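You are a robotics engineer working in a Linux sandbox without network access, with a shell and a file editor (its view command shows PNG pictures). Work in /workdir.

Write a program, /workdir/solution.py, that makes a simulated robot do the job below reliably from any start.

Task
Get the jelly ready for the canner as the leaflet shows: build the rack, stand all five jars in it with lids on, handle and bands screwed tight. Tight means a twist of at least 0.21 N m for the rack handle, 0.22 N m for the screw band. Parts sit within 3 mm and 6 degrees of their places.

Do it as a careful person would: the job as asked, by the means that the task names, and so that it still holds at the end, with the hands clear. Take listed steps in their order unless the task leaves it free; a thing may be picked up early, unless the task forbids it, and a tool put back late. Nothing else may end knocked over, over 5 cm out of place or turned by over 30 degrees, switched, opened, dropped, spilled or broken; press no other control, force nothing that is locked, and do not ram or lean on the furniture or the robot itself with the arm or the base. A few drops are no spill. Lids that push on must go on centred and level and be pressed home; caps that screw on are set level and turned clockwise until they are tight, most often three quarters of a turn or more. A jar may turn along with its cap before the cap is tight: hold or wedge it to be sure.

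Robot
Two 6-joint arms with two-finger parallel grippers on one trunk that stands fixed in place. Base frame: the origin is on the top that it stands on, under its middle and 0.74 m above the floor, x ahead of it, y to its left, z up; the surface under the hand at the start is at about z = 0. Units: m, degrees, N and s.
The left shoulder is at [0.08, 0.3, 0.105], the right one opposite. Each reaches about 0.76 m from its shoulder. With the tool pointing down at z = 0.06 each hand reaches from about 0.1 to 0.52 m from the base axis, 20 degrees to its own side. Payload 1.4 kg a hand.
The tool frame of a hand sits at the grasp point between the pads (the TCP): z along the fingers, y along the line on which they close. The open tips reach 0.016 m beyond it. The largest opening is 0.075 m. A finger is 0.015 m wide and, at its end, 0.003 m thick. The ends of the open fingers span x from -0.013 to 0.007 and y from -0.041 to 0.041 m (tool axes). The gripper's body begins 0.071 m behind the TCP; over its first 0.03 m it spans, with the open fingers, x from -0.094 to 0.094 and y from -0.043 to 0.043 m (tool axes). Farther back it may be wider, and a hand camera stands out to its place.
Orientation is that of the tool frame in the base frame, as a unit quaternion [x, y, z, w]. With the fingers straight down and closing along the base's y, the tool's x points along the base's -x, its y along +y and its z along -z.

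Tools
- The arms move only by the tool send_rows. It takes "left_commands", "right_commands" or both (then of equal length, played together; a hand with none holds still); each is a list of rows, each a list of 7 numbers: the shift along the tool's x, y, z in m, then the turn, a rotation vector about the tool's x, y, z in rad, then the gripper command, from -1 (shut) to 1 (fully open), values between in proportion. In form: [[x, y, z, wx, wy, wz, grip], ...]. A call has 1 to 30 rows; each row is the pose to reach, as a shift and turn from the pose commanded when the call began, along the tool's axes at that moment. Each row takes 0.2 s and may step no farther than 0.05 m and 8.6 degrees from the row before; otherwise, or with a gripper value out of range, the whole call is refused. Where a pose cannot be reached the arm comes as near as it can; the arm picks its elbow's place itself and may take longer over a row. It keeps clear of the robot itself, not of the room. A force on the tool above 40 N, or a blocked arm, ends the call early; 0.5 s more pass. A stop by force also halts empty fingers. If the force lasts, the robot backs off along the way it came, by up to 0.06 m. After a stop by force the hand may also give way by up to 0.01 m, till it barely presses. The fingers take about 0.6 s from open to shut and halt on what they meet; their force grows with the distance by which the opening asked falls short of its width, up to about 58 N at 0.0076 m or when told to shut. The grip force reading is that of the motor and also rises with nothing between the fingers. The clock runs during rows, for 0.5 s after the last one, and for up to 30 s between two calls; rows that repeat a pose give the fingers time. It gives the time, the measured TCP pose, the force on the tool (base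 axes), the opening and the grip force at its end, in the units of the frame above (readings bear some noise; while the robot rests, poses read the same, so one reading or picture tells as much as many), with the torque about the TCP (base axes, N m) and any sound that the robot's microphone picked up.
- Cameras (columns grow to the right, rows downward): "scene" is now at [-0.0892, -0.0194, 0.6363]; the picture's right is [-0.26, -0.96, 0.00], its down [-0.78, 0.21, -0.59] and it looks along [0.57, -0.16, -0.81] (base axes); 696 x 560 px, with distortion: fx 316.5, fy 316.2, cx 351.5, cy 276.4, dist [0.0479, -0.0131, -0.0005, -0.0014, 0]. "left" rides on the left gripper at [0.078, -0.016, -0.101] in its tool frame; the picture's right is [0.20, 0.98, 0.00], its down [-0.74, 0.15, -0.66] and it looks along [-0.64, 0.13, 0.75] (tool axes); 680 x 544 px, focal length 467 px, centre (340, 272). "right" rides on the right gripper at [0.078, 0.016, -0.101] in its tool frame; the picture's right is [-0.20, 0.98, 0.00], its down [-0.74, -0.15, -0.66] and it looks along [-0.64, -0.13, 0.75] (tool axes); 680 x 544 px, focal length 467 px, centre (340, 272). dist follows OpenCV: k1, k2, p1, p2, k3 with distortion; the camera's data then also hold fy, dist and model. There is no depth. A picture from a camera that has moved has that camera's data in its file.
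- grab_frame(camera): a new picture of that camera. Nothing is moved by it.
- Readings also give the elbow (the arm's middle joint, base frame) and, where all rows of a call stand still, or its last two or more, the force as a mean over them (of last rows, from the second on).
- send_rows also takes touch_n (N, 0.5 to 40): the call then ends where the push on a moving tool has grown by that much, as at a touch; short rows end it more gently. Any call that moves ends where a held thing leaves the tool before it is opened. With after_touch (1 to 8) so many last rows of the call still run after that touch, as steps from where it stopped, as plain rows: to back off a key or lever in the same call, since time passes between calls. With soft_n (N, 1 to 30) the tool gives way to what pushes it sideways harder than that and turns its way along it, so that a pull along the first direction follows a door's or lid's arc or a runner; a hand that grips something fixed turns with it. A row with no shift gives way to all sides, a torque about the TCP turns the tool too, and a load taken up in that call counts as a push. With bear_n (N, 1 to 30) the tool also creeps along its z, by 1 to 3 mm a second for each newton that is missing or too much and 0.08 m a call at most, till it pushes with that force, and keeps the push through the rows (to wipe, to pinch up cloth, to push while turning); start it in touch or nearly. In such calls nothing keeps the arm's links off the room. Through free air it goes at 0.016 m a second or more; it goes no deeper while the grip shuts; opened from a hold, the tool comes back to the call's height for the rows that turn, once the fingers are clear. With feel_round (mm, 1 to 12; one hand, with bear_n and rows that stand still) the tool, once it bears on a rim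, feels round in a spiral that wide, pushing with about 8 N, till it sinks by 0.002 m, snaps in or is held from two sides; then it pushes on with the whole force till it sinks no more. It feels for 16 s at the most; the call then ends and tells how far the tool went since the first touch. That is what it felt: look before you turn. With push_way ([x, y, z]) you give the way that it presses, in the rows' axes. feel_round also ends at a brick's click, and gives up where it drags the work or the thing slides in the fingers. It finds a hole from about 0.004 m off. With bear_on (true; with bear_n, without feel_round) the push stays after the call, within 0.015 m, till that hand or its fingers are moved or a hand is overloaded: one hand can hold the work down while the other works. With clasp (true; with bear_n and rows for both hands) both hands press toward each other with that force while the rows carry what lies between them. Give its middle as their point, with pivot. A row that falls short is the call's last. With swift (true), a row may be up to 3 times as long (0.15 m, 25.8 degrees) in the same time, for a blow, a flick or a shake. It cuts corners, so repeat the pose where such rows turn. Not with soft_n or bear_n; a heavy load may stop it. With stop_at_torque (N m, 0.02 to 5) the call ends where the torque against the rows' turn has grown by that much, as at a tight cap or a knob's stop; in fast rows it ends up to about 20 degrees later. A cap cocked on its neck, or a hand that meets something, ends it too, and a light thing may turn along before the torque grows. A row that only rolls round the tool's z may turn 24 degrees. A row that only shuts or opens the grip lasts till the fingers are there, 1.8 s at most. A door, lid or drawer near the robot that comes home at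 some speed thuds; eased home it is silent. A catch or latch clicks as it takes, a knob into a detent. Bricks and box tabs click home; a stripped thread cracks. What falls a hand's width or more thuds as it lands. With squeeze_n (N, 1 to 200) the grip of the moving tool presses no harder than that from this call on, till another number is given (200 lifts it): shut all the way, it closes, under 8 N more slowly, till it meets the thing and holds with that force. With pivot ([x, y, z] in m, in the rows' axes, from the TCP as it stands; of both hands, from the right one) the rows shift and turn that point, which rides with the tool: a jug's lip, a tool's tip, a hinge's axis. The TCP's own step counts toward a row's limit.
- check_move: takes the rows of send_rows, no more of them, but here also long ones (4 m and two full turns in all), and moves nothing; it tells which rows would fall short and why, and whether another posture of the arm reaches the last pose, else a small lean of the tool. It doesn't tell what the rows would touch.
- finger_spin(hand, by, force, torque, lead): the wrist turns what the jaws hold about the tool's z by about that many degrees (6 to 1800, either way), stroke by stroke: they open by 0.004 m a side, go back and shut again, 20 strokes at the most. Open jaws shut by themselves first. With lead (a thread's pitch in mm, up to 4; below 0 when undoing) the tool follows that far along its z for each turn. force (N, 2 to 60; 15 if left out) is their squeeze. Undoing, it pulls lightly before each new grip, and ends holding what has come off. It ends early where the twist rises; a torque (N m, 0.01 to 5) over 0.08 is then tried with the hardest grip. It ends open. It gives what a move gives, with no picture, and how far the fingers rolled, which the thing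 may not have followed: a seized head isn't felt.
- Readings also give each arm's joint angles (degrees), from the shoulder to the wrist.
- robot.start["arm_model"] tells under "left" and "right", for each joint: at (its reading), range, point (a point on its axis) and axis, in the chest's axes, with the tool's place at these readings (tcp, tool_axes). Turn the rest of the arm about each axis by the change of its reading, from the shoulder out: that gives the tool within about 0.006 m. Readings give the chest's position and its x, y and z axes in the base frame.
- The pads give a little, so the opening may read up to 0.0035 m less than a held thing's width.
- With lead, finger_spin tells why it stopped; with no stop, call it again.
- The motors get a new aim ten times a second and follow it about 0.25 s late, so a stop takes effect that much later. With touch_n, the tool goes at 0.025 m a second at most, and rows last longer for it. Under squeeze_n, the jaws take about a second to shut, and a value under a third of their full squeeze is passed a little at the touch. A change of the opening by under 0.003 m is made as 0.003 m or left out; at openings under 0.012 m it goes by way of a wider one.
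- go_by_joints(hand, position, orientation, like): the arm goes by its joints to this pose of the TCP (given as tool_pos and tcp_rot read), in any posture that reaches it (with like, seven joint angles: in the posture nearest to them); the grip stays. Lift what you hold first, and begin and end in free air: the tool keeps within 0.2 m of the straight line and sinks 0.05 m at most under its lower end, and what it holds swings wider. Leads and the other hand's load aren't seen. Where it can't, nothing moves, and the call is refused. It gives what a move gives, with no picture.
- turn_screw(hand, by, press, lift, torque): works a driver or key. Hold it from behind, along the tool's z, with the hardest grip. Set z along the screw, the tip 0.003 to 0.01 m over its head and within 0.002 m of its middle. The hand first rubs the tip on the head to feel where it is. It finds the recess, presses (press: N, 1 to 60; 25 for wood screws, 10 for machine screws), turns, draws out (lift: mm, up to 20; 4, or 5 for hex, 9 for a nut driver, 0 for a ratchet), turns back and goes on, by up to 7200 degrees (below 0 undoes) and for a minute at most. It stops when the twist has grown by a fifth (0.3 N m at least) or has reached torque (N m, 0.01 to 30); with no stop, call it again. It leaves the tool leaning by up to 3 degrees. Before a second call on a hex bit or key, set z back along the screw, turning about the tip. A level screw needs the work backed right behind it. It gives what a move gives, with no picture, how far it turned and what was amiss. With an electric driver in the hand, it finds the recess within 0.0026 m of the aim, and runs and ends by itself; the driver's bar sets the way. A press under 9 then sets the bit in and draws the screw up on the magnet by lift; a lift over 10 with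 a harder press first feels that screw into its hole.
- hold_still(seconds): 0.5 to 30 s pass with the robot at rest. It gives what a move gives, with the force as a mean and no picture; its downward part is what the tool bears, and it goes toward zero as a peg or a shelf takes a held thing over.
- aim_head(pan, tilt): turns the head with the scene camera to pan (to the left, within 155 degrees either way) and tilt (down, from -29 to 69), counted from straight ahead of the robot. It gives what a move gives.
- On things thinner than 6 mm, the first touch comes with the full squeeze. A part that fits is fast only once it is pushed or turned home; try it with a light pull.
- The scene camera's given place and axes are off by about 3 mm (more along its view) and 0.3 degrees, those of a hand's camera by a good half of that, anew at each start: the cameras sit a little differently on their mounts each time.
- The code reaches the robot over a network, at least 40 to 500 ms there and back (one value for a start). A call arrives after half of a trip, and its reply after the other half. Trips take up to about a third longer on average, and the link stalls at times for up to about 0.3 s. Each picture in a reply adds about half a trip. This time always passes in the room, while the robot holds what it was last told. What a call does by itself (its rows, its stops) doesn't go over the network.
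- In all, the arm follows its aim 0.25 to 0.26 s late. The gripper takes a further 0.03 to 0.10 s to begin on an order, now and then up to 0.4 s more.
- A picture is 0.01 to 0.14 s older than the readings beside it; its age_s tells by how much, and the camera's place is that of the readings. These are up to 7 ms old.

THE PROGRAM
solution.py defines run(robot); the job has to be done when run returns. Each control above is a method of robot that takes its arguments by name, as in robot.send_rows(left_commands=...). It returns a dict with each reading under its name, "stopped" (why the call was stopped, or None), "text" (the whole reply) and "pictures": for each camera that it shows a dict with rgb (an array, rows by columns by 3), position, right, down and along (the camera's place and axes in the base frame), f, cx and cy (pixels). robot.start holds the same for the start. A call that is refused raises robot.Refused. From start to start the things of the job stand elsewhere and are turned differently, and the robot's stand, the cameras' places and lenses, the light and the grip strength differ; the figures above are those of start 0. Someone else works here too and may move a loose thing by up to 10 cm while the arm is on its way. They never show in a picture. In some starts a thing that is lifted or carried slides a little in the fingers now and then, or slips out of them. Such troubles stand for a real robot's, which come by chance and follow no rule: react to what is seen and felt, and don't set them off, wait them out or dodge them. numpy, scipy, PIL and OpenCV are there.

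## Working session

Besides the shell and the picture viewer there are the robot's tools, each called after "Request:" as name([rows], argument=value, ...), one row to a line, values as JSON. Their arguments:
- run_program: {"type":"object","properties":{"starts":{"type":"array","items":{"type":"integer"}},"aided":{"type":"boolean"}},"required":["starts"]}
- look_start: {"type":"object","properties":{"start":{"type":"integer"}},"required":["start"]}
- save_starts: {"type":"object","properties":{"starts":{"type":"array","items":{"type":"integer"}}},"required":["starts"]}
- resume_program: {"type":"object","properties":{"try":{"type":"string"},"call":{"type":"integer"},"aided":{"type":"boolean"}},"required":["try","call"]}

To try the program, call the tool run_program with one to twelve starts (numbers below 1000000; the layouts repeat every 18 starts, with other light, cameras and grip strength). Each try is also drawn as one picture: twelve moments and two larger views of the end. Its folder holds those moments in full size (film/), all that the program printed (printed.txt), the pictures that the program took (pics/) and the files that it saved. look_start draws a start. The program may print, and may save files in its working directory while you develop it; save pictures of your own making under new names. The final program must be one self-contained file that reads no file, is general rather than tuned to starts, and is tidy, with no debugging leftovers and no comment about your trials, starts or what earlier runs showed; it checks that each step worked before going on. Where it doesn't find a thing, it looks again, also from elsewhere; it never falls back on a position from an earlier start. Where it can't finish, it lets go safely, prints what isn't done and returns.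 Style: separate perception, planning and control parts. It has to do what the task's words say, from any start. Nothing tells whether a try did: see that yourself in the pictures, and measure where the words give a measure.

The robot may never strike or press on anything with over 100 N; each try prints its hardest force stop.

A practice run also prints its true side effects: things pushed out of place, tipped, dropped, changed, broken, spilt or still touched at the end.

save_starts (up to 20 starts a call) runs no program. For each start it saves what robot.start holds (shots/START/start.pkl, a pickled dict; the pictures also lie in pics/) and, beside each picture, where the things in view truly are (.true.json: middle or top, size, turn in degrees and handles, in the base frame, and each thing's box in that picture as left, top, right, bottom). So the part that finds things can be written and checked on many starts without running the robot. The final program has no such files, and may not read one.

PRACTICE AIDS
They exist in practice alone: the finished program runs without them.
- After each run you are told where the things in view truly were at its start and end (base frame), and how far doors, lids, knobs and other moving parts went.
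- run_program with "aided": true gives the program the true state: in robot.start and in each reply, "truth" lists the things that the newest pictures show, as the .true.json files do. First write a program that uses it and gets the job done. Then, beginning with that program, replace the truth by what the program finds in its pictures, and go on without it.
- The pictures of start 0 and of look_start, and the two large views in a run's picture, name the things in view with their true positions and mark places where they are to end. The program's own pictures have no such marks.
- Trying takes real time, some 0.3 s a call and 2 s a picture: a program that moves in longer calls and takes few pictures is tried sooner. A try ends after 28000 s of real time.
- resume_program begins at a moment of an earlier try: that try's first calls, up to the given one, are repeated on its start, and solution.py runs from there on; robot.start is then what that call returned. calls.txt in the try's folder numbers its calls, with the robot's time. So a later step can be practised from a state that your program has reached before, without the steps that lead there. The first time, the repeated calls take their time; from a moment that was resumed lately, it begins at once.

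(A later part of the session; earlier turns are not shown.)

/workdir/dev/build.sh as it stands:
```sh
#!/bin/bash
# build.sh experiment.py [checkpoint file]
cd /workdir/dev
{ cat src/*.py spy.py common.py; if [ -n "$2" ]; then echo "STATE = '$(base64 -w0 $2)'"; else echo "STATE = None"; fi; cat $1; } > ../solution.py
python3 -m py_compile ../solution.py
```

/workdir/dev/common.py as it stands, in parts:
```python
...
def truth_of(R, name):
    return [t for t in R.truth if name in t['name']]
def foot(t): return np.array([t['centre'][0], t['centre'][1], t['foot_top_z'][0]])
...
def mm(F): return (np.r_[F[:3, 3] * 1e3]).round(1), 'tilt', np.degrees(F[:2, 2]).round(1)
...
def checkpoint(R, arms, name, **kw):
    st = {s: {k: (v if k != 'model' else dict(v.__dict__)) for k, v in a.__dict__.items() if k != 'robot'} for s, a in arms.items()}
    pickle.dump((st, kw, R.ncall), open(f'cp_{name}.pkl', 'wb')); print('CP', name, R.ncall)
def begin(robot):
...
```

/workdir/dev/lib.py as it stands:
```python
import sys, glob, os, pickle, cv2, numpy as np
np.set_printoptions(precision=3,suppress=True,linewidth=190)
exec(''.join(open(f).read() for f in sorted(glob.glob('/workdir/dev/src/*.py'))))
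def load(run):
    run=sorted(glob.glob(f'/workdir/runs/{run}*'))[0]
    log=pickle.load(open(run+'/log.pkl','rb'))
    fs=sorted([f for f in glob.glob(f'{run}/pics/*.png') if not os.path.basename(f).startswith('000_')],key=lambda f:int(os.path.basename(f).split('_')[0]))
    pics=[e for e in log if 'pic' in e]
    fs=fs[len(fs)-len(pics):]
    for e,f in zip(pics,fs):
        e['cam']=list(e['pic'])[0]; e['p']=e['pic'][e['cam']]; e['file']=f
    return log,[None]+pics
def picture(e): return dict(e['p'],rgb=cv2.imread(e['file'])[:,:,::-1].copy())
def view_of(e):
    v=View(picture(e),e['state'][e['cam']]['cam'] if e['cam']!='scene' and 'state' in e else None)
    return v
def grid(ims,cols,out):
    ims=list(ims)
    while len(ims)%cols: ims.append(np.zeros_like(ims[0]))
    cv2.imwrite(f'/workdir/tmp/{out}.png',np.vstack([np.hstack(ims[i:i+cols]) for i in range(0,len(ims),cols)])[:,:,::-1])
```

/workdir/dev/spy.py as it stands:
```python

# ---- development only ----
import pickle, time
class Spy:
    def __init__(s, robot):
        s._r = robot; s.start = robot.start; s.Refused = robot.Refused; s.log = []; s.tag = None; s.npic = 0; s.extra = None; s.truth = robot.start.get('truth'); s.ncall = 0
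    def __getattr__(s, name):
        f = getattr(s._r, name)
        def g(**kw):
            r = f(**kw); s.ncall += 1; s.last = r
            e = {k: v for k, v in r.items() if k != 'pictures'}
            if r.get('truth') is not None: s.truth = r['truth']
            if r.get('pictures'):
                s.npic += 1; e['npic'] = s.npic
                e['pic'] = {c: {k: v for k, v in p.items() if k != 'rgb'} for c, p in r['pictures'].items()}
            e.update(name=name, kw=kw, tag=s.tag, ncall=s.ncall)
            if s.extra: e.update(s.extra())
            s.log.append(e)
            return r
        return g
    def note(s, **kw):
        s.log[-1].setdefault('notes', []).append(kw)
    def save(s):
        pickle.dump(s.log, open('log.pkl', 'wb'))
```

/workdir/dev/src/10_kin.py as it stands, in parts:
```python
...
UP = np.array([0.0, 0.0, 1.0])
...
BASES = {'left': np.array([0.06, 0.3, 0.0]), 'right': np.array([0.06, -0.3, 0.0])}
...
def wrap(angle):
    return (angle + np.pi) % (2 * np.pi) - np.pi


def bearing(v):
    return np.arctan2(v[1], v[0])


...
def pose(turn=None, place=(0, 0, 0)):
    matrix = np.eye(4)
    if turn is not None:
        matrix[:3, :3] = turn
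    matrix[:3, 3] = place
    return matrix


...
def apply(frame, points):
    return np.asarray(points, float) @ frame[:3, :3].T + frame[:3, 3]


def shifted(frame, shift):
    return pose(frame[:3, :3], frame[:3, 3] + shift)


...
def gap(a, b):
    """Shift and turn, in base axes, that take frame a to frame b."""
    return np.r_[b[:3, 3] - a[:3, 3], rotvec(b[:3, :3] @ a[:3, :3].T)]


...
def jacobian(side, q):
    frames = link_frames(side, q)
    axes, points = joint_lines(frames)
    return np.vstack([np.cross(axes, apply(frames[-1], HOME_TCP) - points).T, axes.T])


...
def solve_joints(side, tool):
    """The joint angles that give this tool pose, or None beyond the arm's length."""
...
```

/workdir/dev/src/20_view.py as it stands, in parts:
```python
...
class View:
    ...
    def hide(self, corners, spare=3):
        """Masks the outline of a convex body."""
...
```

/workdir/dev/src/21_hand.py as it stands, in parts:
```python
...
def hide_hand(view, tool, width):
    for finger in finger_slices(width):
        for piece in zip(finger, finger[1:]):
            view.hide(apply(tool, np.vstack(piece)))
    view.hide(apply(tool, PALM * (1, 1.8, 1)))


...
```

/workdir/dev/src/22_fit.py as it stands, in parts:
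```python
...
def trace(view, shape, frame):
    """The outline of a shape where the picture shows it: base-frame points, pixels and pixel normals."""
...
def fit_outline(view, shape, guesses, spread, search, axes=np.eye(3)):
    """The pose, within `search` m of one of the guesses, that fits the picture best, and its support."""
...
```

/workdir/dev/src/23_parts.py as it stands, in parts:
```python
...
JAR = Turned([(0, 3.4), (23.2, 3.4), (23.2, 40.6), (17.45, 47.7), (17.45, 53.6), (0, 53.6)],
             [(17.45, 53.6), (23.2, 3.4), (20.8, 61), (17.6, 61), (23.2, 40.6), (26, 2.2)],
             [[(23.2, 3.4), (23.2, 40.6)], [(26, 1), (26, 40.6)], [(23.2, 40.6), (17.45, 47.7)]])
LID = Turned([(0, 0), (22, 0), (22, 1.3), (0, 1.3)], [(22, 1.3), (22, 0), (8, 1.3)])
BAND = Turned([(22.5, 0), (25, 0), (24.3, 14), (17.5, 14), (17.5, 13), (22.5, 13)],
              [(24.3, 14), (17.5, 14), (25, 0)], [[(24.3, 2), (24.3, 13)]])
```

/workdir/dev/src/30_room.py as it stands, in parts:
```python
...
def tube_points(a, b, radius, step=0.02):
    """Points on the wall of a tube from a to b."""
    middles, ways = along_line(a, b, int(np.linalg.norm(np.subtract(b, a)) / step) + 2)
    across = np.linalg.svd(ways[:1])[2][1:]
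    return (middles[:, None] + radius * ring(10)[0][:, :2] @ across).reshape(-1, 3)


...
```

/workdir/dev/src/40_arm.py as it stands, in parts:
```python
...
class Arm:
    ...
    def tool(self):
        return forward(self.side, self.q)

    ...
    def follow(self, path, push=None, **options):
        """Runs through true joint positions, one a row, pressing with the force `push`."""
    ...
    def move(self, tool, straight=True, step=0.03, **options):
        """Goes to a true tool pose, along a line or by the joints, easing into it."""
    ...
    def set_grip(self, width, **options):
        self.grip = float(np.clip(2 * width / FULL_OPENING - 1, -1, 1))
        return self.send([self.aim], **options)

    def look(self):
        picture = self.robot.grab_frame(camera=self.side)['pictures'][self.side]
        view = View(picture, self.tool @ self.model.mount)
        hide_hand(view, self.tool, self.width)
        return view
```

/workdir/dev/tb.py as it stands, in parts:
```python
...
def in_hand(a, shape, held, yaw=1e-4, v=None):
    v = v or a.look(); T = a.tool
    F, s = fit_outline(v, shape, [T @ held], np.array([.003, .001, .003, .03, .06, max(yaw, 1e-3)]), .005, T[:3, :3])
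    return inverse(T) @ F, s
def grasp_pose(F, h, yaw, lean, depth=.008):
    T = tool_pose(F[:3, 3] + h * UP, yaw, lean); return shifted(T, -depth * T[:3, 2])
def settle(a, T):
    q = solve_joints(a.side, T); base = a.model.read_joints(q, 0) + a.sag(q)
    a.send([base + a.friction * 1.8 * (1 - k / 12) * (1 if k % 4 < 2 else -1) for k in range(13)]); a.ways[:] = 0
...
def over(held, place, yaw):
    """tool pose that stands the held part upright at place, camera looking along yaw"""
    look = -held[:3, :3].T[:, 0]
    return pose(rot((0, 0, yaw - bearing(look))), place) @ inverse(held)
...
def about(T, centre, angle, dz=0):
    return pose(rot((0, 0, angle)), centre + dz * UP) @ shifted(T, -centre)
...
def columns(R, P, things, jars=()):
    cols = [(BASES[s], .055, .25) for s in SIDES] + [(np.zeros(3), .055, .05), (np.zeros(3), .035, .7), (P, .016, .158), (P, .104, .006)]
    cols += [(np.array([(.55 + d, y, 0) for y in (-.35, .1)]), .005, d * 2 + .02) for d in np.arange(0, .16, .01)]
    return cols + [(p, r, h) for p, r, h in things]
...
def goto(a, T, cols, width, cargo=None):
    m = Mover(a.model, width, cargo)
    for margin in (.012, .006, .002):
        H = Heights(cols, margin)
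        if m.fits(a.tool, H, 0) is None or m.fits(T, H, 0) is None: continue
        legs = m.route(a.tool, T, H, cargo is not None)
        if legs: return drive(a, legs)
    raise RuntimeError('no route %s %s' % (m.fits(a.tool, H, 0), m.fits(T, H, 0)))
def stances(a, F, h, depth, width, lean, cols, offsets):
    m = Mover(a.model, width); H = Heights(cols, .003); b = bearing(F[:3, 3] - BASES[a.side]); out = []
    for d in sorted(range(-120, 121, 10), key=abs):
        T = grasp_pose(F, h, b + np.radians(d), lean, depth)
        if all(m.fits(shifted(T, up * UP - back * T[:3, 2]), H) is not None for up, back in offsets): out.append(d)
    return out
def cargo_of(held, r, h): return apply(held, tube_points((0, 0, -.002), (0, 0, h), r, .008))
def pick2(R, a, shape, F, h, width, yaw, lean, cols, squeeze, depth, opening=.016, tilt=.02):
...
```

View /workdir/start0/pics/000_scene.png

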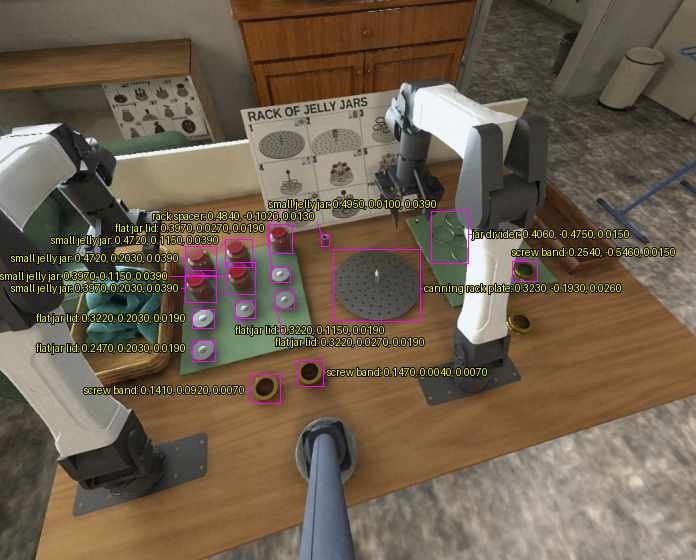

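```bash
cd /workdir/dev; cat > t10_.py <<'EOF'
def yawof(R, name, P):
    ts = sorted(truth_of(R, name), key=lambda t: np.linalg.norm(np.array(t['centre'][:2]) - P[:2]))[:1]
    return ' '.join('%s(%d,%d) z%.0f y%d t%d' % (name[:4], 1e3*t['centre'][0], 1e3*t['centre'][1], 1e3*t['foot_top_z'][0], t['yaw'], t['tilt']) for t in ts)
def odd(r): return [l for l in r['text'].split('\n') if not l.startswith(('left','right','chest','head','t:','taken'))]
def curve(R, a, T, P, push, steps):
    for d in steps:
        ok = a.follow([solve_joints(a.side, about(T, P, np.radians(-d)))] * 3, push=-push * UP); r = R.last
        a.look(); print('  %d got %.1f Tz %.2f Fz %.1f dz %.1f' % (d, np.degrees(wrap(bearing(a.tool[:3, 1]) - bearing(T[:3, 1]))), a.torque[2], a.force[2], 1e3 * (a.tool[2, 3] - T[2, 3])), yawof(R, 'band', P), yawof(R, 'jelly', P), odd(r))
def run(robot):
    R, arms, kw = begin(robot); P, ringp, J, things = (kw[k] for k in ('P', 'ringp', 'J', 'things')); a = arms['right']
    try:
        b = lambda p: bearing(p - BASES[a.side]); b0 = b(P)
        L = shifted(J, .061 * UP); top = L[:3, 3]; cols = columns(R, P, things + [(P, .097, .036)]); cols2 = cols + [(J[:3, 3], .026, .068)]
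        R.tag = 'band'; F = pose(place=(.148, .085, .0)); lean = np.radians(32)
        o1 = stances(a, F, .008, .011, .066, lean, cols2, ((0, 0), (0, .06), (.02, .01))); print(o1)
        held = pick2(R, a, BAND, F, .008, .05, b(F[:3, 3]) + np.radians((o1+[0])[0]), lean, cols2, 30, .011)
        o2 = stances(a, pose(place=top - .008 * UP), .008, .011, .058, lean, cols, ((0, 0), (.02, 0))); print(sorted(o2))
        yaw = b(top) + np.radians(max(o2) - 10)
        goto(a, over(held, top + .03 * UP, yaw), cols2, .05, cargo_of(held, .025, .014))
        for peck in range(6):
            v = a.look(); held, s = in_hand(a, BAND, held, v=v); v.hide(apply(a.tool @ held, tube_points((0, 0, -.003), (0, 0, .017), .026)))
            J2, s2 = fit_outline(v, JAR, [J], np.array([.003, .003, .002, .01, .01, 1e-4]), .004)
            L2, s3 = fit_outline(v, LID, [L], np.array([.003, .003, .002, .01, .01, 1e-4]), .004)
            if s3 > .5: L = L2
            top = L[:3, 3]
            print(' over jar', *mm(J2), round(s2, 2), 'lid', *mm(L2), round(s3, 2), 'band', ((a.tool @ held)[:3, 3]) * 1e3, round(s, 2), yawof(R, 'band', top), yawof(R, 'lid', top), yawof(R, 'jelly', top))
            S = over(held, top + .006 * UP, yaw)
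            if peck == 0: a.move(S, step=.01); continue
            for k in range(6):
                settle(a, S); e = gap(S, a.tool)[:3] * 1e3; print('   draw', e)
                if np.hypot(*e[:2]) < .6: break
            aim = a.aim.copy(); jz = jacobian(a.side, a.q)[2, 1]
            dq = solve_joints(a.side, shifted(S, -.014 * UP)) - solve_joints(a.side, S)
            a.follow([a.q + dq * t for t in (.2, .4, .6, .8, 1, 1)]); e = ((a.tool @ held)[:3, 3] - top) * 1e3; print('  down', e, a.force, a.stopped, odd(R.last))
            if e[2] < -2.5: break
            a.move(S, step=.01)
        a.follow([a.q] * 2, push=-6 * UP); a.look(); print('  press', ((a.tool @ held)[:3, 3] - top) * 1e3, a.force, yawof(R, 'band', top), yawof(R, 'lid', top), yawof(R, 'jelly', top))
        checkpoint(R, arms, 'band', P=P, ringp=ringp, J=J, L=L, things=things, held=held)
        curve(R, a, a.tool, top, 6, (8, 16, 24, 32, 40, 48))
    finally:
        R.save()
EOF
cat tb.py t10_.py > t10.py; ./build.sh t10.py ../runs/023_start2/cp_lid.pkl
```

```text
(no output)
```

Request:
resume_program(try="023_start2", call=199, aided=true)

```text
start 2: the program ran to its end; ended at 415 s after 34 calls; force stops 0; side effects: jr band1 is still touched; picture: runs/028_start2/film.png
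truly, at the start (base frame, m): canning rack plate middle [0.345, -0.128, 0.026], turned -2.0 degrees; rack spacer middle [0.394, -0.289, 0.021], turned 89.0 degrees; jar divider middle [0.396, -0.416, 0.015], turned -90.0 degrees; small jelly jar middle [0.472, 0.253, 0.039], turned -90.0 degrees; flat jar lid middle [0.397, 0.077, 0.019], turned -90.0 degrees; small jelly jar middle [0.472, 0.165, 0.039], turned -90.0 degrees; flat jar lid middle [0.322, 0.253, 0.019], turned -90.0 degrees; small jelly jar middle [0.472, 0.077, 0.039], turned -90.0 degrees; flat jar lid middle [0.322, 0.165, 0.019], turned -90.0 degrees; small jelly jar middle [0.397, 0.253, 0.039], turned -90.0 degrees; flat jar lid middle [0.322, 0.077, 0.019], turned -90.0 degrees; small jelly jar middle [0.397, 0.165, 0.039], turned -90.0 degrees; flat jar lid middle [0.247, 0.253, 0.019], turned -90.0 degrees; rack handle middle [0.476, -0.528, 0.064], turned -90.0 degrees; screw band middle [0.199, 0.17, 0.012], turned 175.0 degrees; screw band middle [0.15, 0.085, 0.007], turned -103.0 degrees
truly, at the end (base frame, m): canning rack plate middle [0.344, -0.129, 0.026], turned -1.0 degrees; rack spacer middle [0.344, -0.129, 0.019], turned 120.0 degrees; jar divider middle [0.347, -0.124, 0.039], turned -36.0 degrees; small jelly jar middle [0.472, 0.253, 0.039], turned -90.0 degrees; flat jar lid middle [0.396, 0.076, 0.019], turned -90.0 degrees; small jelly jar middle [0.472, 0.165, 0.039], turned -90.0 degrees; flat jar lid middle [0.322, 0.253, 0.019], turned -90.0 degrees; small jelly jar middle [0.279, -0.151, 0.037], turned -117.0 degrees; flat jar lid middle [0.322, 0.165, 0.019], turned -90.0 degrees; small jelly jar middle [0.397, 0.253, 0.039], turned -90.0 degrees; flat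 jar lid middle [0.278, -0.151, 0.068], turned -147.0 degrees; small jelly jar middle [0.397, 0.165, 0.039], turned -90.0 degrees; flat jar lid middle [0.247, 0.253, 0.019], turned -90.0 degrees; rack handle middle [0.344, -0.129, 0.102], turned -42.0 degrees; screw band middle [0.199, 0.17, 0.012], turned 175.0 degrees; screw band middle [0.278, -0.151, 0.07], turned -170.0 degrees
[]
 seen [145.8  86.4   1.5] tilt [ 0.2 -0.2] 0.64
 seen [145.4  87.    1.9] tilt [ 0.2 -0.3] 0.62
 at [-0.1 -2.7  0.1]
 grip 0.0493 25.4 None [-0.  -2.   0.2]
 held [ 0.5 -0.7  0.6] [-0.3 -0.1 -0. ] 0.64 None
[-50, -40, -30, -20, -10, 0, 10, 20]
 over jar [ 277.2 -149.1    7.3] tilt [-0.  0.] 0.45 lid [ 277.4 -148.8   68.1] tilt [-0.2 -0.1] 0.55 band [ 277.2 -148.2   95. ] 0.47 band(277,-152) z94 y-130 t4 lid(280,-150) z66 y-121 t0 jell(280,-150) z6 y-101 t0
 over jar [ 277.3 -148.5    8. ] tilt [ 0.  -0.1] 0.71 lid [ 277.4 -148.8   68.1] tilt [-0.2 -0.1] 0.0 band [ 276.1 -150.4   72.8] 0.46 band(276,-154) z72 y-130 t4 lid(280,-150) z66 y-121 t0 jell(280,-150) z6 y-101 t0
   draw [-0.7 -1.3 -1.3]
   draw [-1.9 -0.6 -2.3]
   draw [-1.  -1.7 -1.8]
   draw [-0.7 -0.3 -2.2]
   draw [-2.1 -2.1 -2.8]
   draw [-0.8 -2.6 -2.8]
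  down [ 3.5  1.1 -4. ] [0.6 0.3 5. ] None []
  press [ 3.3  1.  -4.1] [0.3 0.2 7.9] band(280,-151) z61 y-124 t11 lid(282,-150) z65 y-119 t2 jell(282,-149) z6 y-101 t0
CP band 221
  8 got -8.0 Tz 0.05 Fz 6.2 dz -0.3 band(281,-151) z61 y-132 t11 jell(282,-149) z6 y-104 t0 []
  16 got -15.6 Tz 0.06 Fz 4.2 dz -0.8 band(281,-151) z61 y-139 t9 jell(282,-148) z6 y-108 t0 []
  24 got -23.9 Tz 0.05 Fz 3.5 dz -3.3 band(280,-151) z62 y-146 t2 jell(281,-151) z6 y-107 t2 []
  32 got -31.8 Tz 0.06 Fz 3.6 dz -3.4 band(280,-150) z62 y-154 t2 jell(280,-151) z6 y-111 t2 []
  40 got -39.9 Tz 0.04 Fz 4.0 dz -3.6 band(279,-151) z62 y-163 t1 jell(280,-151) z6 y-114 t1 []
  48 got -47.8 Tz 0.07 Fz 2.9 dz -3.6 band(278,-151) z62 y-170 t1 jell(279,-151) z6 y-117 t1 []
```

```bash
cd /workdir/dev; cat > /tmp/v.py <<'EOF'
exec(open('/workdir/dev/lib.py').read())
log,pics=load('028')
print(len(pics))
ims=[picture(pics[i])['rgb'] for i in (2,3,4,5,6,len(pics)-1)]
grid(ims,3,'out')
EOF
python3 /tmp/v.py
```

```text
13
```

View /workdir/tmp/out.png

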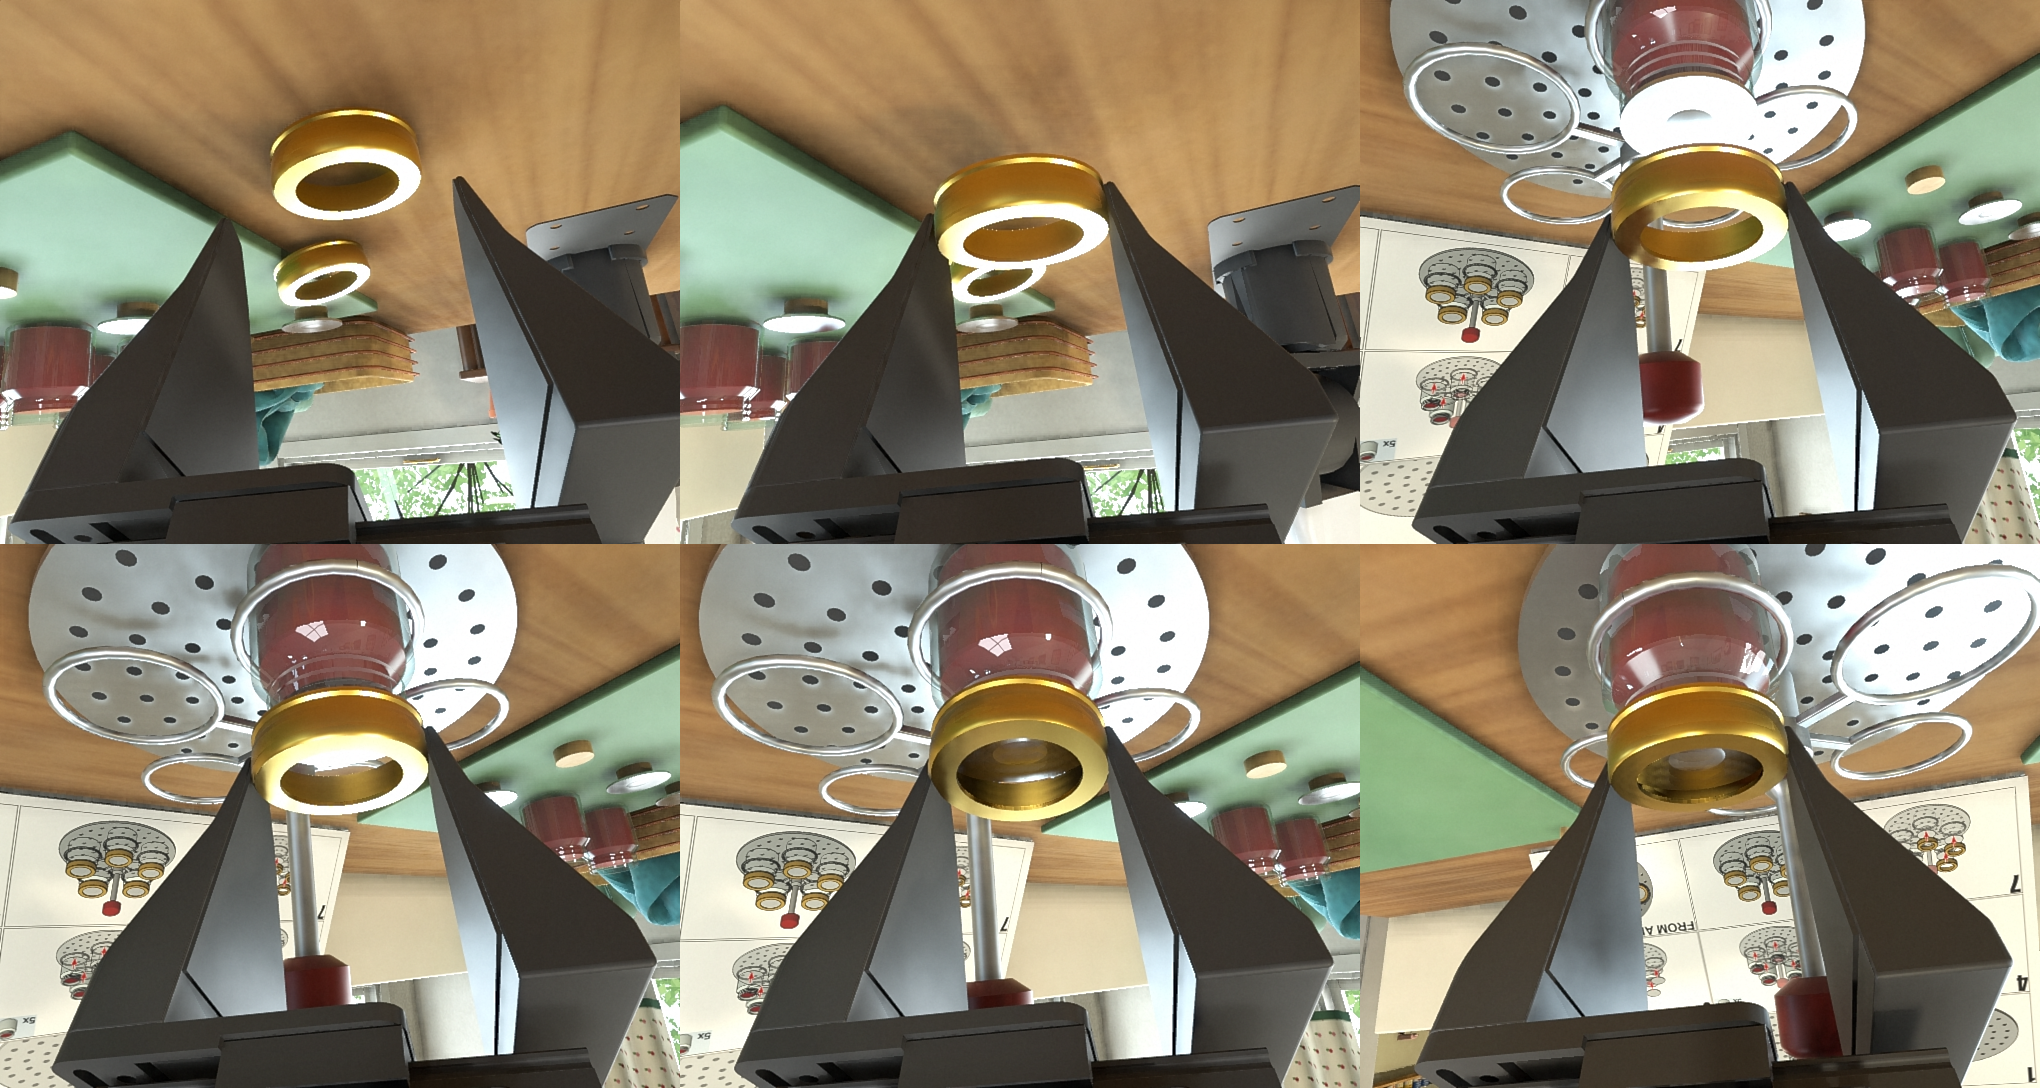

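```bash
cd /workdir/dev; python3 - <<'EOF'
s=open('t10_.py').read()
head=s[:s.index('def run(robot)')]
open('t11_.py','w').write(head+'''def run(robot):
    R, arms, kw = begin(robot); P, ringp, J, things, L, held = (kw[k] for k in ('P', 'ringp', 'J', 'things', 'L', 'held')); a = arms['right']
    try:
        b = lambda p: bearing(p - BASES[a.side]); top = L[:3, 3]; lean = np.radians(32)
        curve(R, a, a.tool, top, 6, (12, 24, 36, 48))
        for push in (12, 12, 20, 20, 30, 30, 30, 30):
            a.follow([a.q], push=np.zeros(3)); a.set_grip(.058)
            T = a.tool; a.follow([solve_joints(a.side, about(T, top, t)) for t in np.linspace(0, b(top) + np.radians(15) - bearing(-T[:3, 0]), 9)[1:]])
            t = sorted(truth_of(R, 'band'), key=lambda t: np.linalg.norm(np.array(t['centre'][:2]) - top[:2]))[0]
            F = pose(place=foot(t) + (-.0026, .0012, .001)); top = F[:3, 3]
            G = grasp_pose(F, .008, b(top) + np.radians(15), lean, .008); a.move(G, step=.01); e = gap(G, a.tool)[:3] * 1e3
            a.set_grip(0, squeeze_n=40); a.look(); print('push', push, 'w', a.width, e, yawof(R, 'band', top), yawof(R, 'jelly', top))
            curve(R, a, a.tool, top, push, (0, 20, 40, 60))
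    finally:
        R.save()
''')
EOF
cat tb.py t11_.py > t11.py; ./build.sh t11.py ../runs/028_start2/cp_band.pkl
```

```text
(no output)
```

Request:
resume_program(try="028_start2", call=221, aided=true)

```text
start 2: the program ran to its end; ended at 582 s after 127 calls; force stops 1, the hardest at 43 N; side effects: jr band1 is still touched; jr handle is still touched; jr glass2 is still touched; picture: runs/029_start2/film.png
truly, at the start (base frame, m): canning rack plate middle [0.345, -0.128, 0.026], turned -2.0 degrees; rack spacer middle [0.394, -0.289, 0.021], turned 89.0 degrees; jar divider middle [0.396, -0.416, 0.015], turned -90.0 degrees; small jelly jar middle [0.472, 0.253, 0.039], turned -90.0 degrees; flat jar lid middle [0.397, 0.077, 0.019], turned -90.0 degrees; small jelly jar middle [0.472, 0.165, 0.039], turned -90.0 degrees; flat jar lid middle [0.322, 0.253, 0.019], turned -90.0 degrees; small jelly jar middle [0.472, 0.077, 0.039], turned -90.0 degrees; flat jar lid middle [0.322, 0.165, 0.019], turned -90.0 degrees; small jelly jar middle [0.397, 0.253, 0.039], turned -90.0 degrees; flat jar lid middle [0.322, 0.077, 0.019], turned -90.0 degrees; small jelly jar middle [0.397, 0.165, 0.039], turned -90.0 degrees; flat jar lid middle [0.247, 0.253, 0.019], turned -90.0 degrees; rack handle middle [0.476, -0.528, 0.064], turned -90.0 degrees; screw band middle [0.199, 0.17, 0.012], turned 175.0 degrees; screw band middle [0.15, 0.085, 0.007], turned -103.0 degrees
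truly, at the end (base frame, m): canning rack plate middle [0.444, -0.057, 0.026], turned -9.0 degrees; rack spacer middle [0.444, -0.057, 0.019], turned 111.0 degrees; jar divider middle [0.448, -0.053, 0.039], turned -45.0 degrees; small jelly jar middle [0.473, 0.271, 0.039], turned -87.0 degrees; flat jar lid middle [0.406, 0.091, 0.019], turned -88.0 degrees; small jelly jar middle [0.478, 0.183, 0.039], turned -87.0 degrees; flat jar lid middle [0.323, 0.263, 0.019], turned -87.0 degrees; small jelly jar middle [0.376, -0.067, 0.037], turned -157.0 degrees; flat jar lid middle [0.328, 0.176, 0.019], turned -87.0 degrees; small jelly jar middle [0.398, 0.267, 0.039], turned -87.0 degrees; flat jar lid middle [0.316, -0.124, 0.002], turned 73.0 degrees; small jelly jar middle [0.403, 0.179, 0.039], turned -87.0 degrees; flat jar lid middle [0.248, 0.259, 0.019], turned -87.0 degrees; rack handle middle [0.444, -0.057, 0.102], turned -78.0 degrees; screw band middle [0.203, 0.173, 0.012], turned 180.0 degrees; screw band middle [0.424, -0.084, 0.054], turned 77.0 degrees
 -3.6 band(426,-82) z23 y82 t127 jell(376,-73) z3 y-126 t19 []
push 30 w 0.0594 [-19.2  10.5  20.2] band(432,-89) z27 y82 t125 jell(381,-89) z10 y-105 t4
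  0 got 0.3 Tz -0.58 Fz 29.8 dz -11.1 band(430,-89) z23 y84 t124 jell(380,-89) z5 y-104 t4 []
  20 got -7.3 Tz -0.22 Fz 3.6 dz -1.6 band(429,-83) z23 y81 t124 jell(380,-79) z6 y-108 t1 ['stops so far: 1, the hardest at 43 N']
  40 got -35.5 Tz 0.03 Fz 29.1 dz -10.5 band(430,-83) z23 y81 t124 jell(378,-76) z6 y-110 t1 ['stops so far: 1, the hardest at 43 N']
  60 got -51.1 Tz 1.36 Fz 30.8 dz -9.1 band(428,-83) z23 y83 t122 jell(378,-75) z4 y-98 t8 ['stops so far: 1, the hardest at 43 N']
push 30 w 0.0589 [-14.5  11.8  22.8] band(429,-87) z34 y77 t133 jell(380,-80) z7 y-102 t13
  0 got 0.4 Tz -0.31 Fz 28.5 dz -10.4 band(428,-86) z33 y78 t133 jell(379,-80) z4 y-102 t14 ['stops so far: 1, the hardest at 43 N']
  20 got -16.4 Tz 0.26 Fz 25.9 dz -10.3 band(428,-86) z33 y78 t134 jell(379,-79) z6 y-100 t0 ['stops so far: 1, the hardest at 43 N']
  40 got -35.6 Tz -0.08 Fz 1.6 dz 0.8 band(428,-85) z33 y78 t134 jell(379,-79) z6 y-101 t0 ['stops so far: 2, the hardest at 43 N']
  60 got -57.1 Tz -0.05 Fz 1.6 dz 3.8 band(426,-85) z29 y77 t139 jell(377,-77) z6 y-99 t0 ['stops so far: 3, the hardest at 43 N']
push 30 w 0.0241 [-9.4 13.  17. ] band(435,-97) z32 y86 t163 jell(379,-79) z6 y-126 t0
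  0 got 0.2 Tz -0.05 Fz 29.8 dz -10.2 band(435,-96) z32 y86 t163 jell(379,-79) z6 y-126 t0 ['stops so far: 3, the hardest at 43 N']
  20 got -13.9 Tz 0.91 Fz 27.4 dz -10.8 band(436,-96) z33 y88 t163 jell(379,-79) z6 y-126 t0 ['stops so far: 3, the hardest at 43 N']
  40 got -31.6 Tz -0.08 Fz 2.7 dz 0.1 band(433,-90) z33 y86 t166 jell(378,-71) z6 y-129 t0 ['stops so far: 4, the hardest at 43 N']
  60 got -50.9 Tz 0.03 Fz 2.8 dz 0.1 band(424,-86) z36 y77 t155 jell(376,-69) z6 y-128 t0 ['stops so far: 5, the hardest at 43 N']
push 30 w 0.0238 [ 2.1 12.  14.4] band(432,-95) z31 y84 t162 jell(378,-75) z6 y-158 t0
  0 got 0.3 Tz -0.24 Fz 30.9 dz -10.9 band(434,-94) z32 y87 t163 jell(378,-75) z6 y-158 t0 ['stops so far: 5, the hardest at 43 N']
  20 got -14.4 Tz 0.69 Fz 28.0 dz -11.8 band(434,-90) z32 y86 t163 jell(377,-69) z6 y-159 t0 ['stops so far: 5, the hardest at 43 N']
  40 got -32.3 Tz 0.06 Fz 1.6 dz -0.6 band(432,-89) z33 y85 t166 jell(377,-69) z6 y-159 t0 ['stops so far: 6, the hardest at 43 N']
  60 got -50.6 Tz 0.04 Fz 1.2 dz -0.8 band(424,-84) z36 y77 t157 jell(376,-67) z6 y-157 t0 ['stops so far: 7, the hardest at 43 N']
```

```bash
cd /workdir; head -30 runs/029_start2/printed.txt; cat > /tmp/v.py <<'EOF'
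exec(open('/workdir/dev/lib.py').read())
log,pics=load('029')
print(len(pics))
ims=[cv2.resize(picture(pics[i])['rgb'],None,fx=.6,fy=.6) for i in range(1,17)]
grid(ims,4,'out')
EOF
python3 /tmp/v.py
```

```text
  12 got -11.6 Tz 0.09 Fz 9.9 dz 2.2 band(280,-149) z67 y-148 t4 jell(281,-148) z6 y-102 t1 []
  24 got -23.7 Tz 0.11 Fz 7.2 dz 1.6 band(281,-149) z66 y-159 t5 jell(281,-148) z6 y-103 t1 []
  36 got -35.4 Tz 0.10 Fz 8.2 dz 1.5 band(280,-148) z66 y-171 t5 jell(282,-148) z6 y-103 t1 []
  48 got -47.5 Tz 0.08 Fz 7.9 dz 1.4 band(280,-148) z65 y177 t6 jell(282,-148) z6 y-103 t1 []
push 12 w 0.056 [ 3.3 11.8 12.8] band(358,-149) z26 y73 t124 jell(309,-152) z6 y-134 t0
  0 got 0.1 Tz -0.13 Fz 13.1 dz -0.7 band(358,-149) z26 y73 t124 jell(310,-152) z6 y-134 t0 []
  20 got -21.3 Tz 0.00 Fz 8.2 dz -1.7 band(361,-148) z25 y77 t124 jell(311,-151) z6 y-136 t0 []
  40 got -36.1 Tz 0.37 Fz 6.0 dz -2.0 band(366,-146) z25 y65 t124 jell(315,-139) z6 y-147 t0 []
  60 got -57.0 Tz 0.43 Fz 6.1 dz -2.0 band(364,-158) z25 y45 t124 jell(319,-133) z6 y-168 t0 []
push 12 w 0.056 [ 6.8  9.5 12.9] band(398,-135) z23 y87 t125 jell(349,-138) z6 y-134 t0
  0 got 0.1 Tz -0.11 Fz 12.7 dz -0.8 band(398,-135) z23 y87 t125 jell(349,-138) z6 y-134 t0 []
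  20 got -20.5 Tz 0.00 Fz 9.4 dz 0.2 band(396,-133) z23 y94 t127 jell(346,-137) z6 y-133 t0 []
  40 got -36.5 Tz 0.38 Fz 8.8 dz 0.5 band(401,-135) z23 y80 t127 jell(352,-127) z6 y-146 t0 []
  60 got -57.0 Tz 0.46 Fz 8.2 dz 0.4 band(398,-147) z23 y60 t127 jell(354,-121) z6 y-165 t0 []
push 20 w 0.056 [ 3.5  9.2 13.9] band(427,-123) z23 y89 t125 jell(377,-126) z6 y-126 t1
  0 got -0.2 Tz -0.22 Fz 18.9 dz -3.0 band(427,-124) z22 y89 t124 jell(379,-125) z6 y-130 t1 []
  20 got -16.9 Tz 0.04 Fz 16.7 dz -3.6 band(429,-122) z22 y89 t124 jell(380,-123) z6 y-131 t0 []
  40 got -35.7 Tz 0.28 Fz 17.5 dz -4.3 band(428,-121) z23 y87 t127 jell(377,-118) z3 y-129 t18 []
  60 got -49.0 Tz 1.11 Fz 17.6 dz -0.8 band(424,-110) z23 y75 t127 jell(375,-96) z3 y-141 t18 []
push 20 w 0.0577 [-18.5   9.4  17.9] band(431,-100) z24 y102 t110 jell(381,-102) z8 y-117 t2
  0 got 0.3 Tz -0.33 Fz 19.7 dz -4.6 band(429,-101) z22 y100 t113 jell(381,-102) z5 y-116 t3 []
  20 got -16.5 Tz 0.13 Fz 16.8 dz -3.5 band(428,-95) z22 y90 t117 jell(380,-93) z6 y-120 t0 []
  40 got -35.0 Tz 0.25 Fz 20.6 dz -4.8 band(428,-93) z23 y88 t127 jell(378,-90) z4 y-121 t10 []
  60 got -49.2 Tz 1.48 Fz 20.0 dz -3.6 band(426,-82) z23 y82 t127 jell(376,-73) z3 y-126 t19 []
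push 30 w 0.0594 [-19.2  10.5  20.2] band(432,-89) z27 y82 t125 jell(381,-89) z10 y-105 t4
  0 got 0.3 Tz -0.58 Fz 29.8 dz -11.1 band(430,-89) z23 y84 t124 jell(380,-89) z5 y-104 t4 []
  20 got -7.3 Tz -0.22 Fz 3.6 dz -1.6 band(429,-83) z23 y81 t124 jell(380,-79) z6 y-108 t1 ['stops so far: 1, the hardest at 43 N']
  40 got -35.5 Tz 0.03 Fz 29.1 dz -10.5 band(430,-83) z23 y81 t124 jell(378,-76) z6 y-110 t1 ['stops so far: 1, the hardest at 43 N']
  60 got -51.1 Tz 1.36 Fz 30.8 dz -9.1 band(428,-83) z23 y83 t122 jell(378,-75) z4 y-98 t8 ['stops so far: 1, the hardest at 43 N']
push 30 w 0.0589 [-14.5  11.8  22.8] band(429,-87) z34 y77 t133 jell(380,-80) z7 y-102 t13
45
```

View /workdir/tmp/out.png

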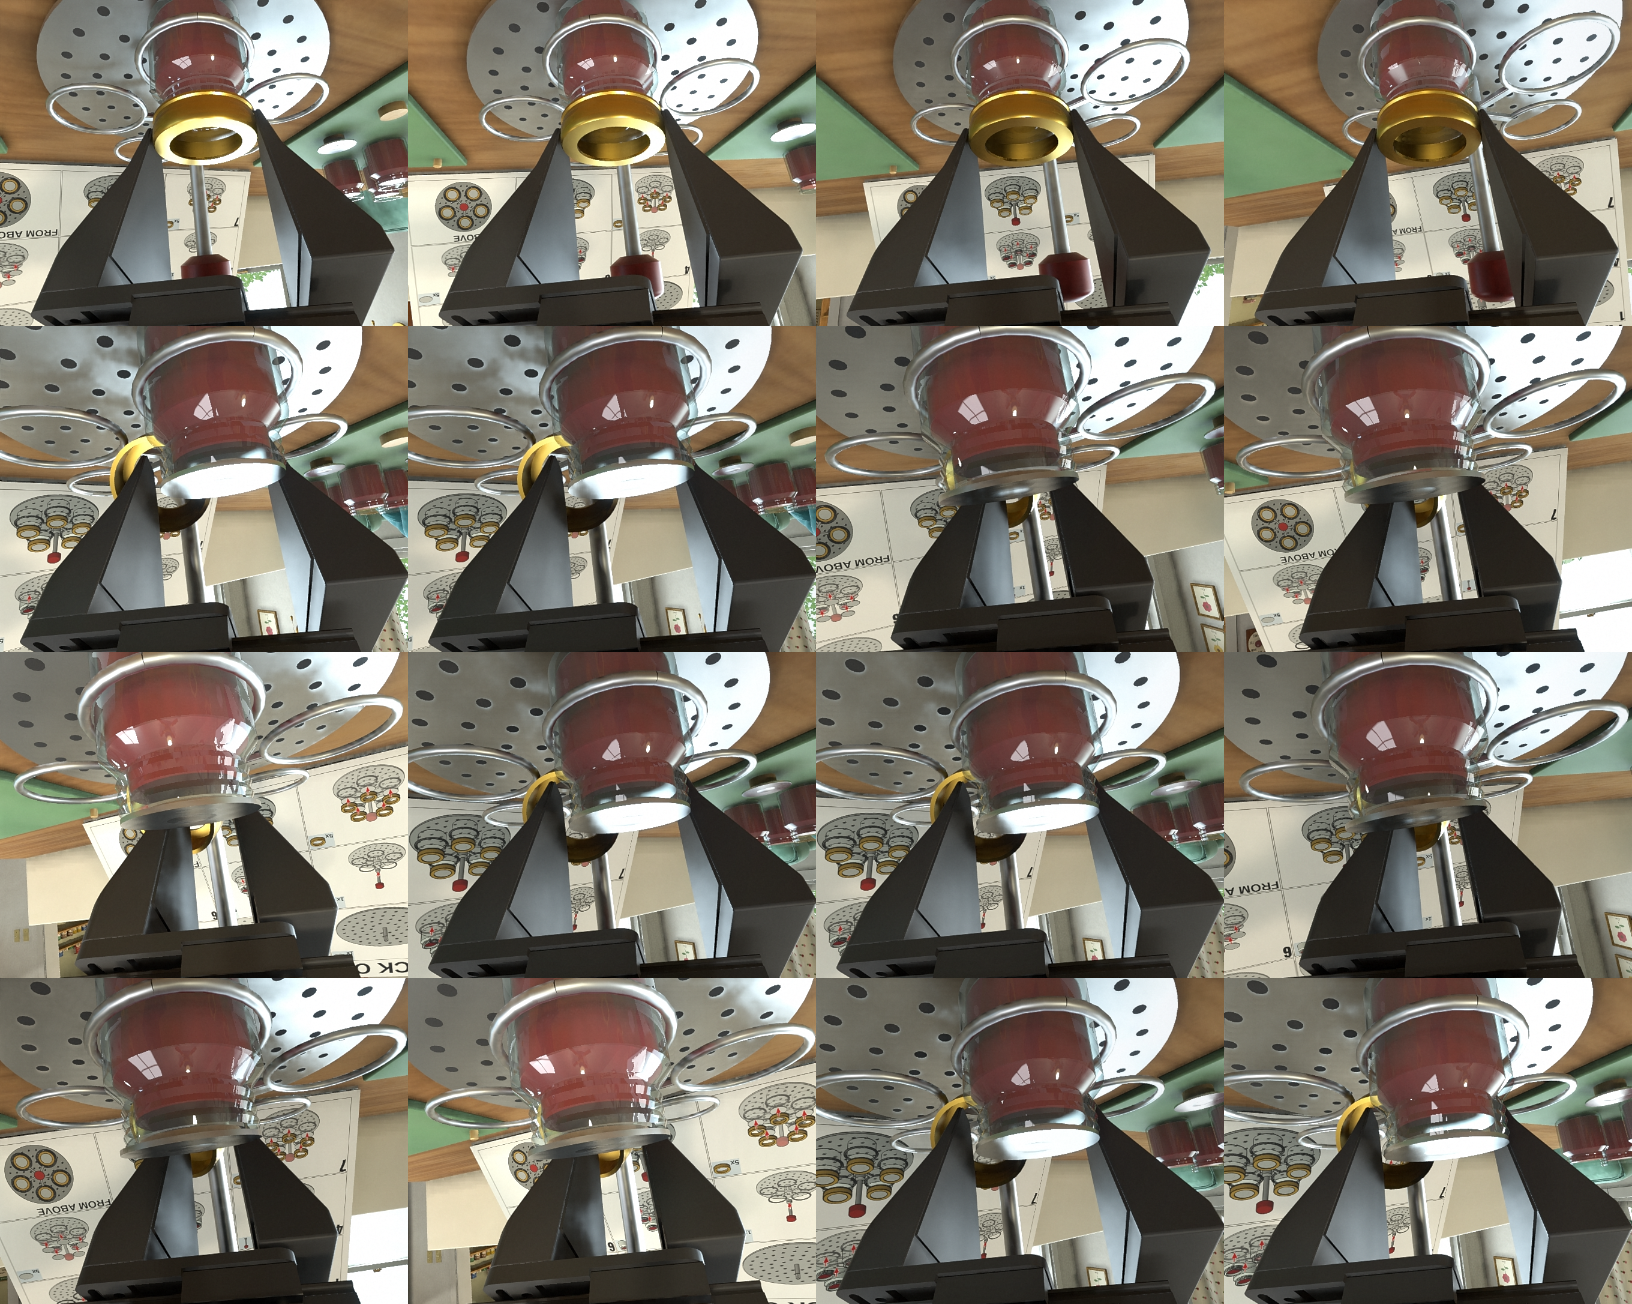

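```bash
cd /workdir; cat > /tmp/v.py <<'EOF'
exec(open('/workdir/dev/lib.py').read())
ims=[]
def show(v,shape,F,Z=4,S=110):
    _,px,_=trace(v,shape,F); c=px.mean(0).round().astype(int)
    im=cv2.warpAffine(v.rgb,np.array([[Z,0,-Z*(c[0]-S)+1.5],[0,Z,-Z*(c[1]-S*.7)+1.5]],float),(2*S*Z,int(1.4*S*Z)),flags=cv2.INTER_CUBIC)
    for p in px: cv2.circle(im,tuple(((p-(c-(S,S*.7)))*Z+1.5).round().astype(int)),2,(0,0,255),-1)
    return im
for run,idx,g in (('028',2,(.1454,.087,.001)),('025',4,(.2617,-.414,.007))):
    log,pics=load(run); v=view_of(pics[idx]); hide_hand(v,pics[idx]['state']['right']['tool'],pics[idx]['state']['right']['width'])
    F,s=fit_outline(v,BAND,[pose(place=g)],np.array([.005,.005,.003,.02,.02,1e-4]),.008); print(F[:3,3],s); ims.append(show(v,BAND,F))
for run,idx in (('028',4),('025',6)):
    log,pics=load(run); e=pics[idx]; v=view_of(e); T=e['state']['right']['tool']; hide_hand(v,T,e['state']['right']['width'])
    g=pose(place=apply(T,(0,0,.011))-.008*UP)
    F,s=fit_outline(v,BAND,[g],np.array([.005,.005,.003,.1,.1,1e-4]),.008); print(F[:3,3],np.degrees(F[:2,2]),s); ims.append(show(v,BAND,F))
grid(ims,2,'out')
EOF
python3 /tmp/v.py
```

```text
[0.145 0.087 0.002] 0.6179791597562846
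[ 0.262 -0.414  0.007] 0.8761488219089363
[ 0.276 -0.149  0.095] [-2.569 -2.159] 0.7080580830415235
[ 0.279 -0.15   0.097] [ 0.175 -0.32 ] 0.7760296362548407
```

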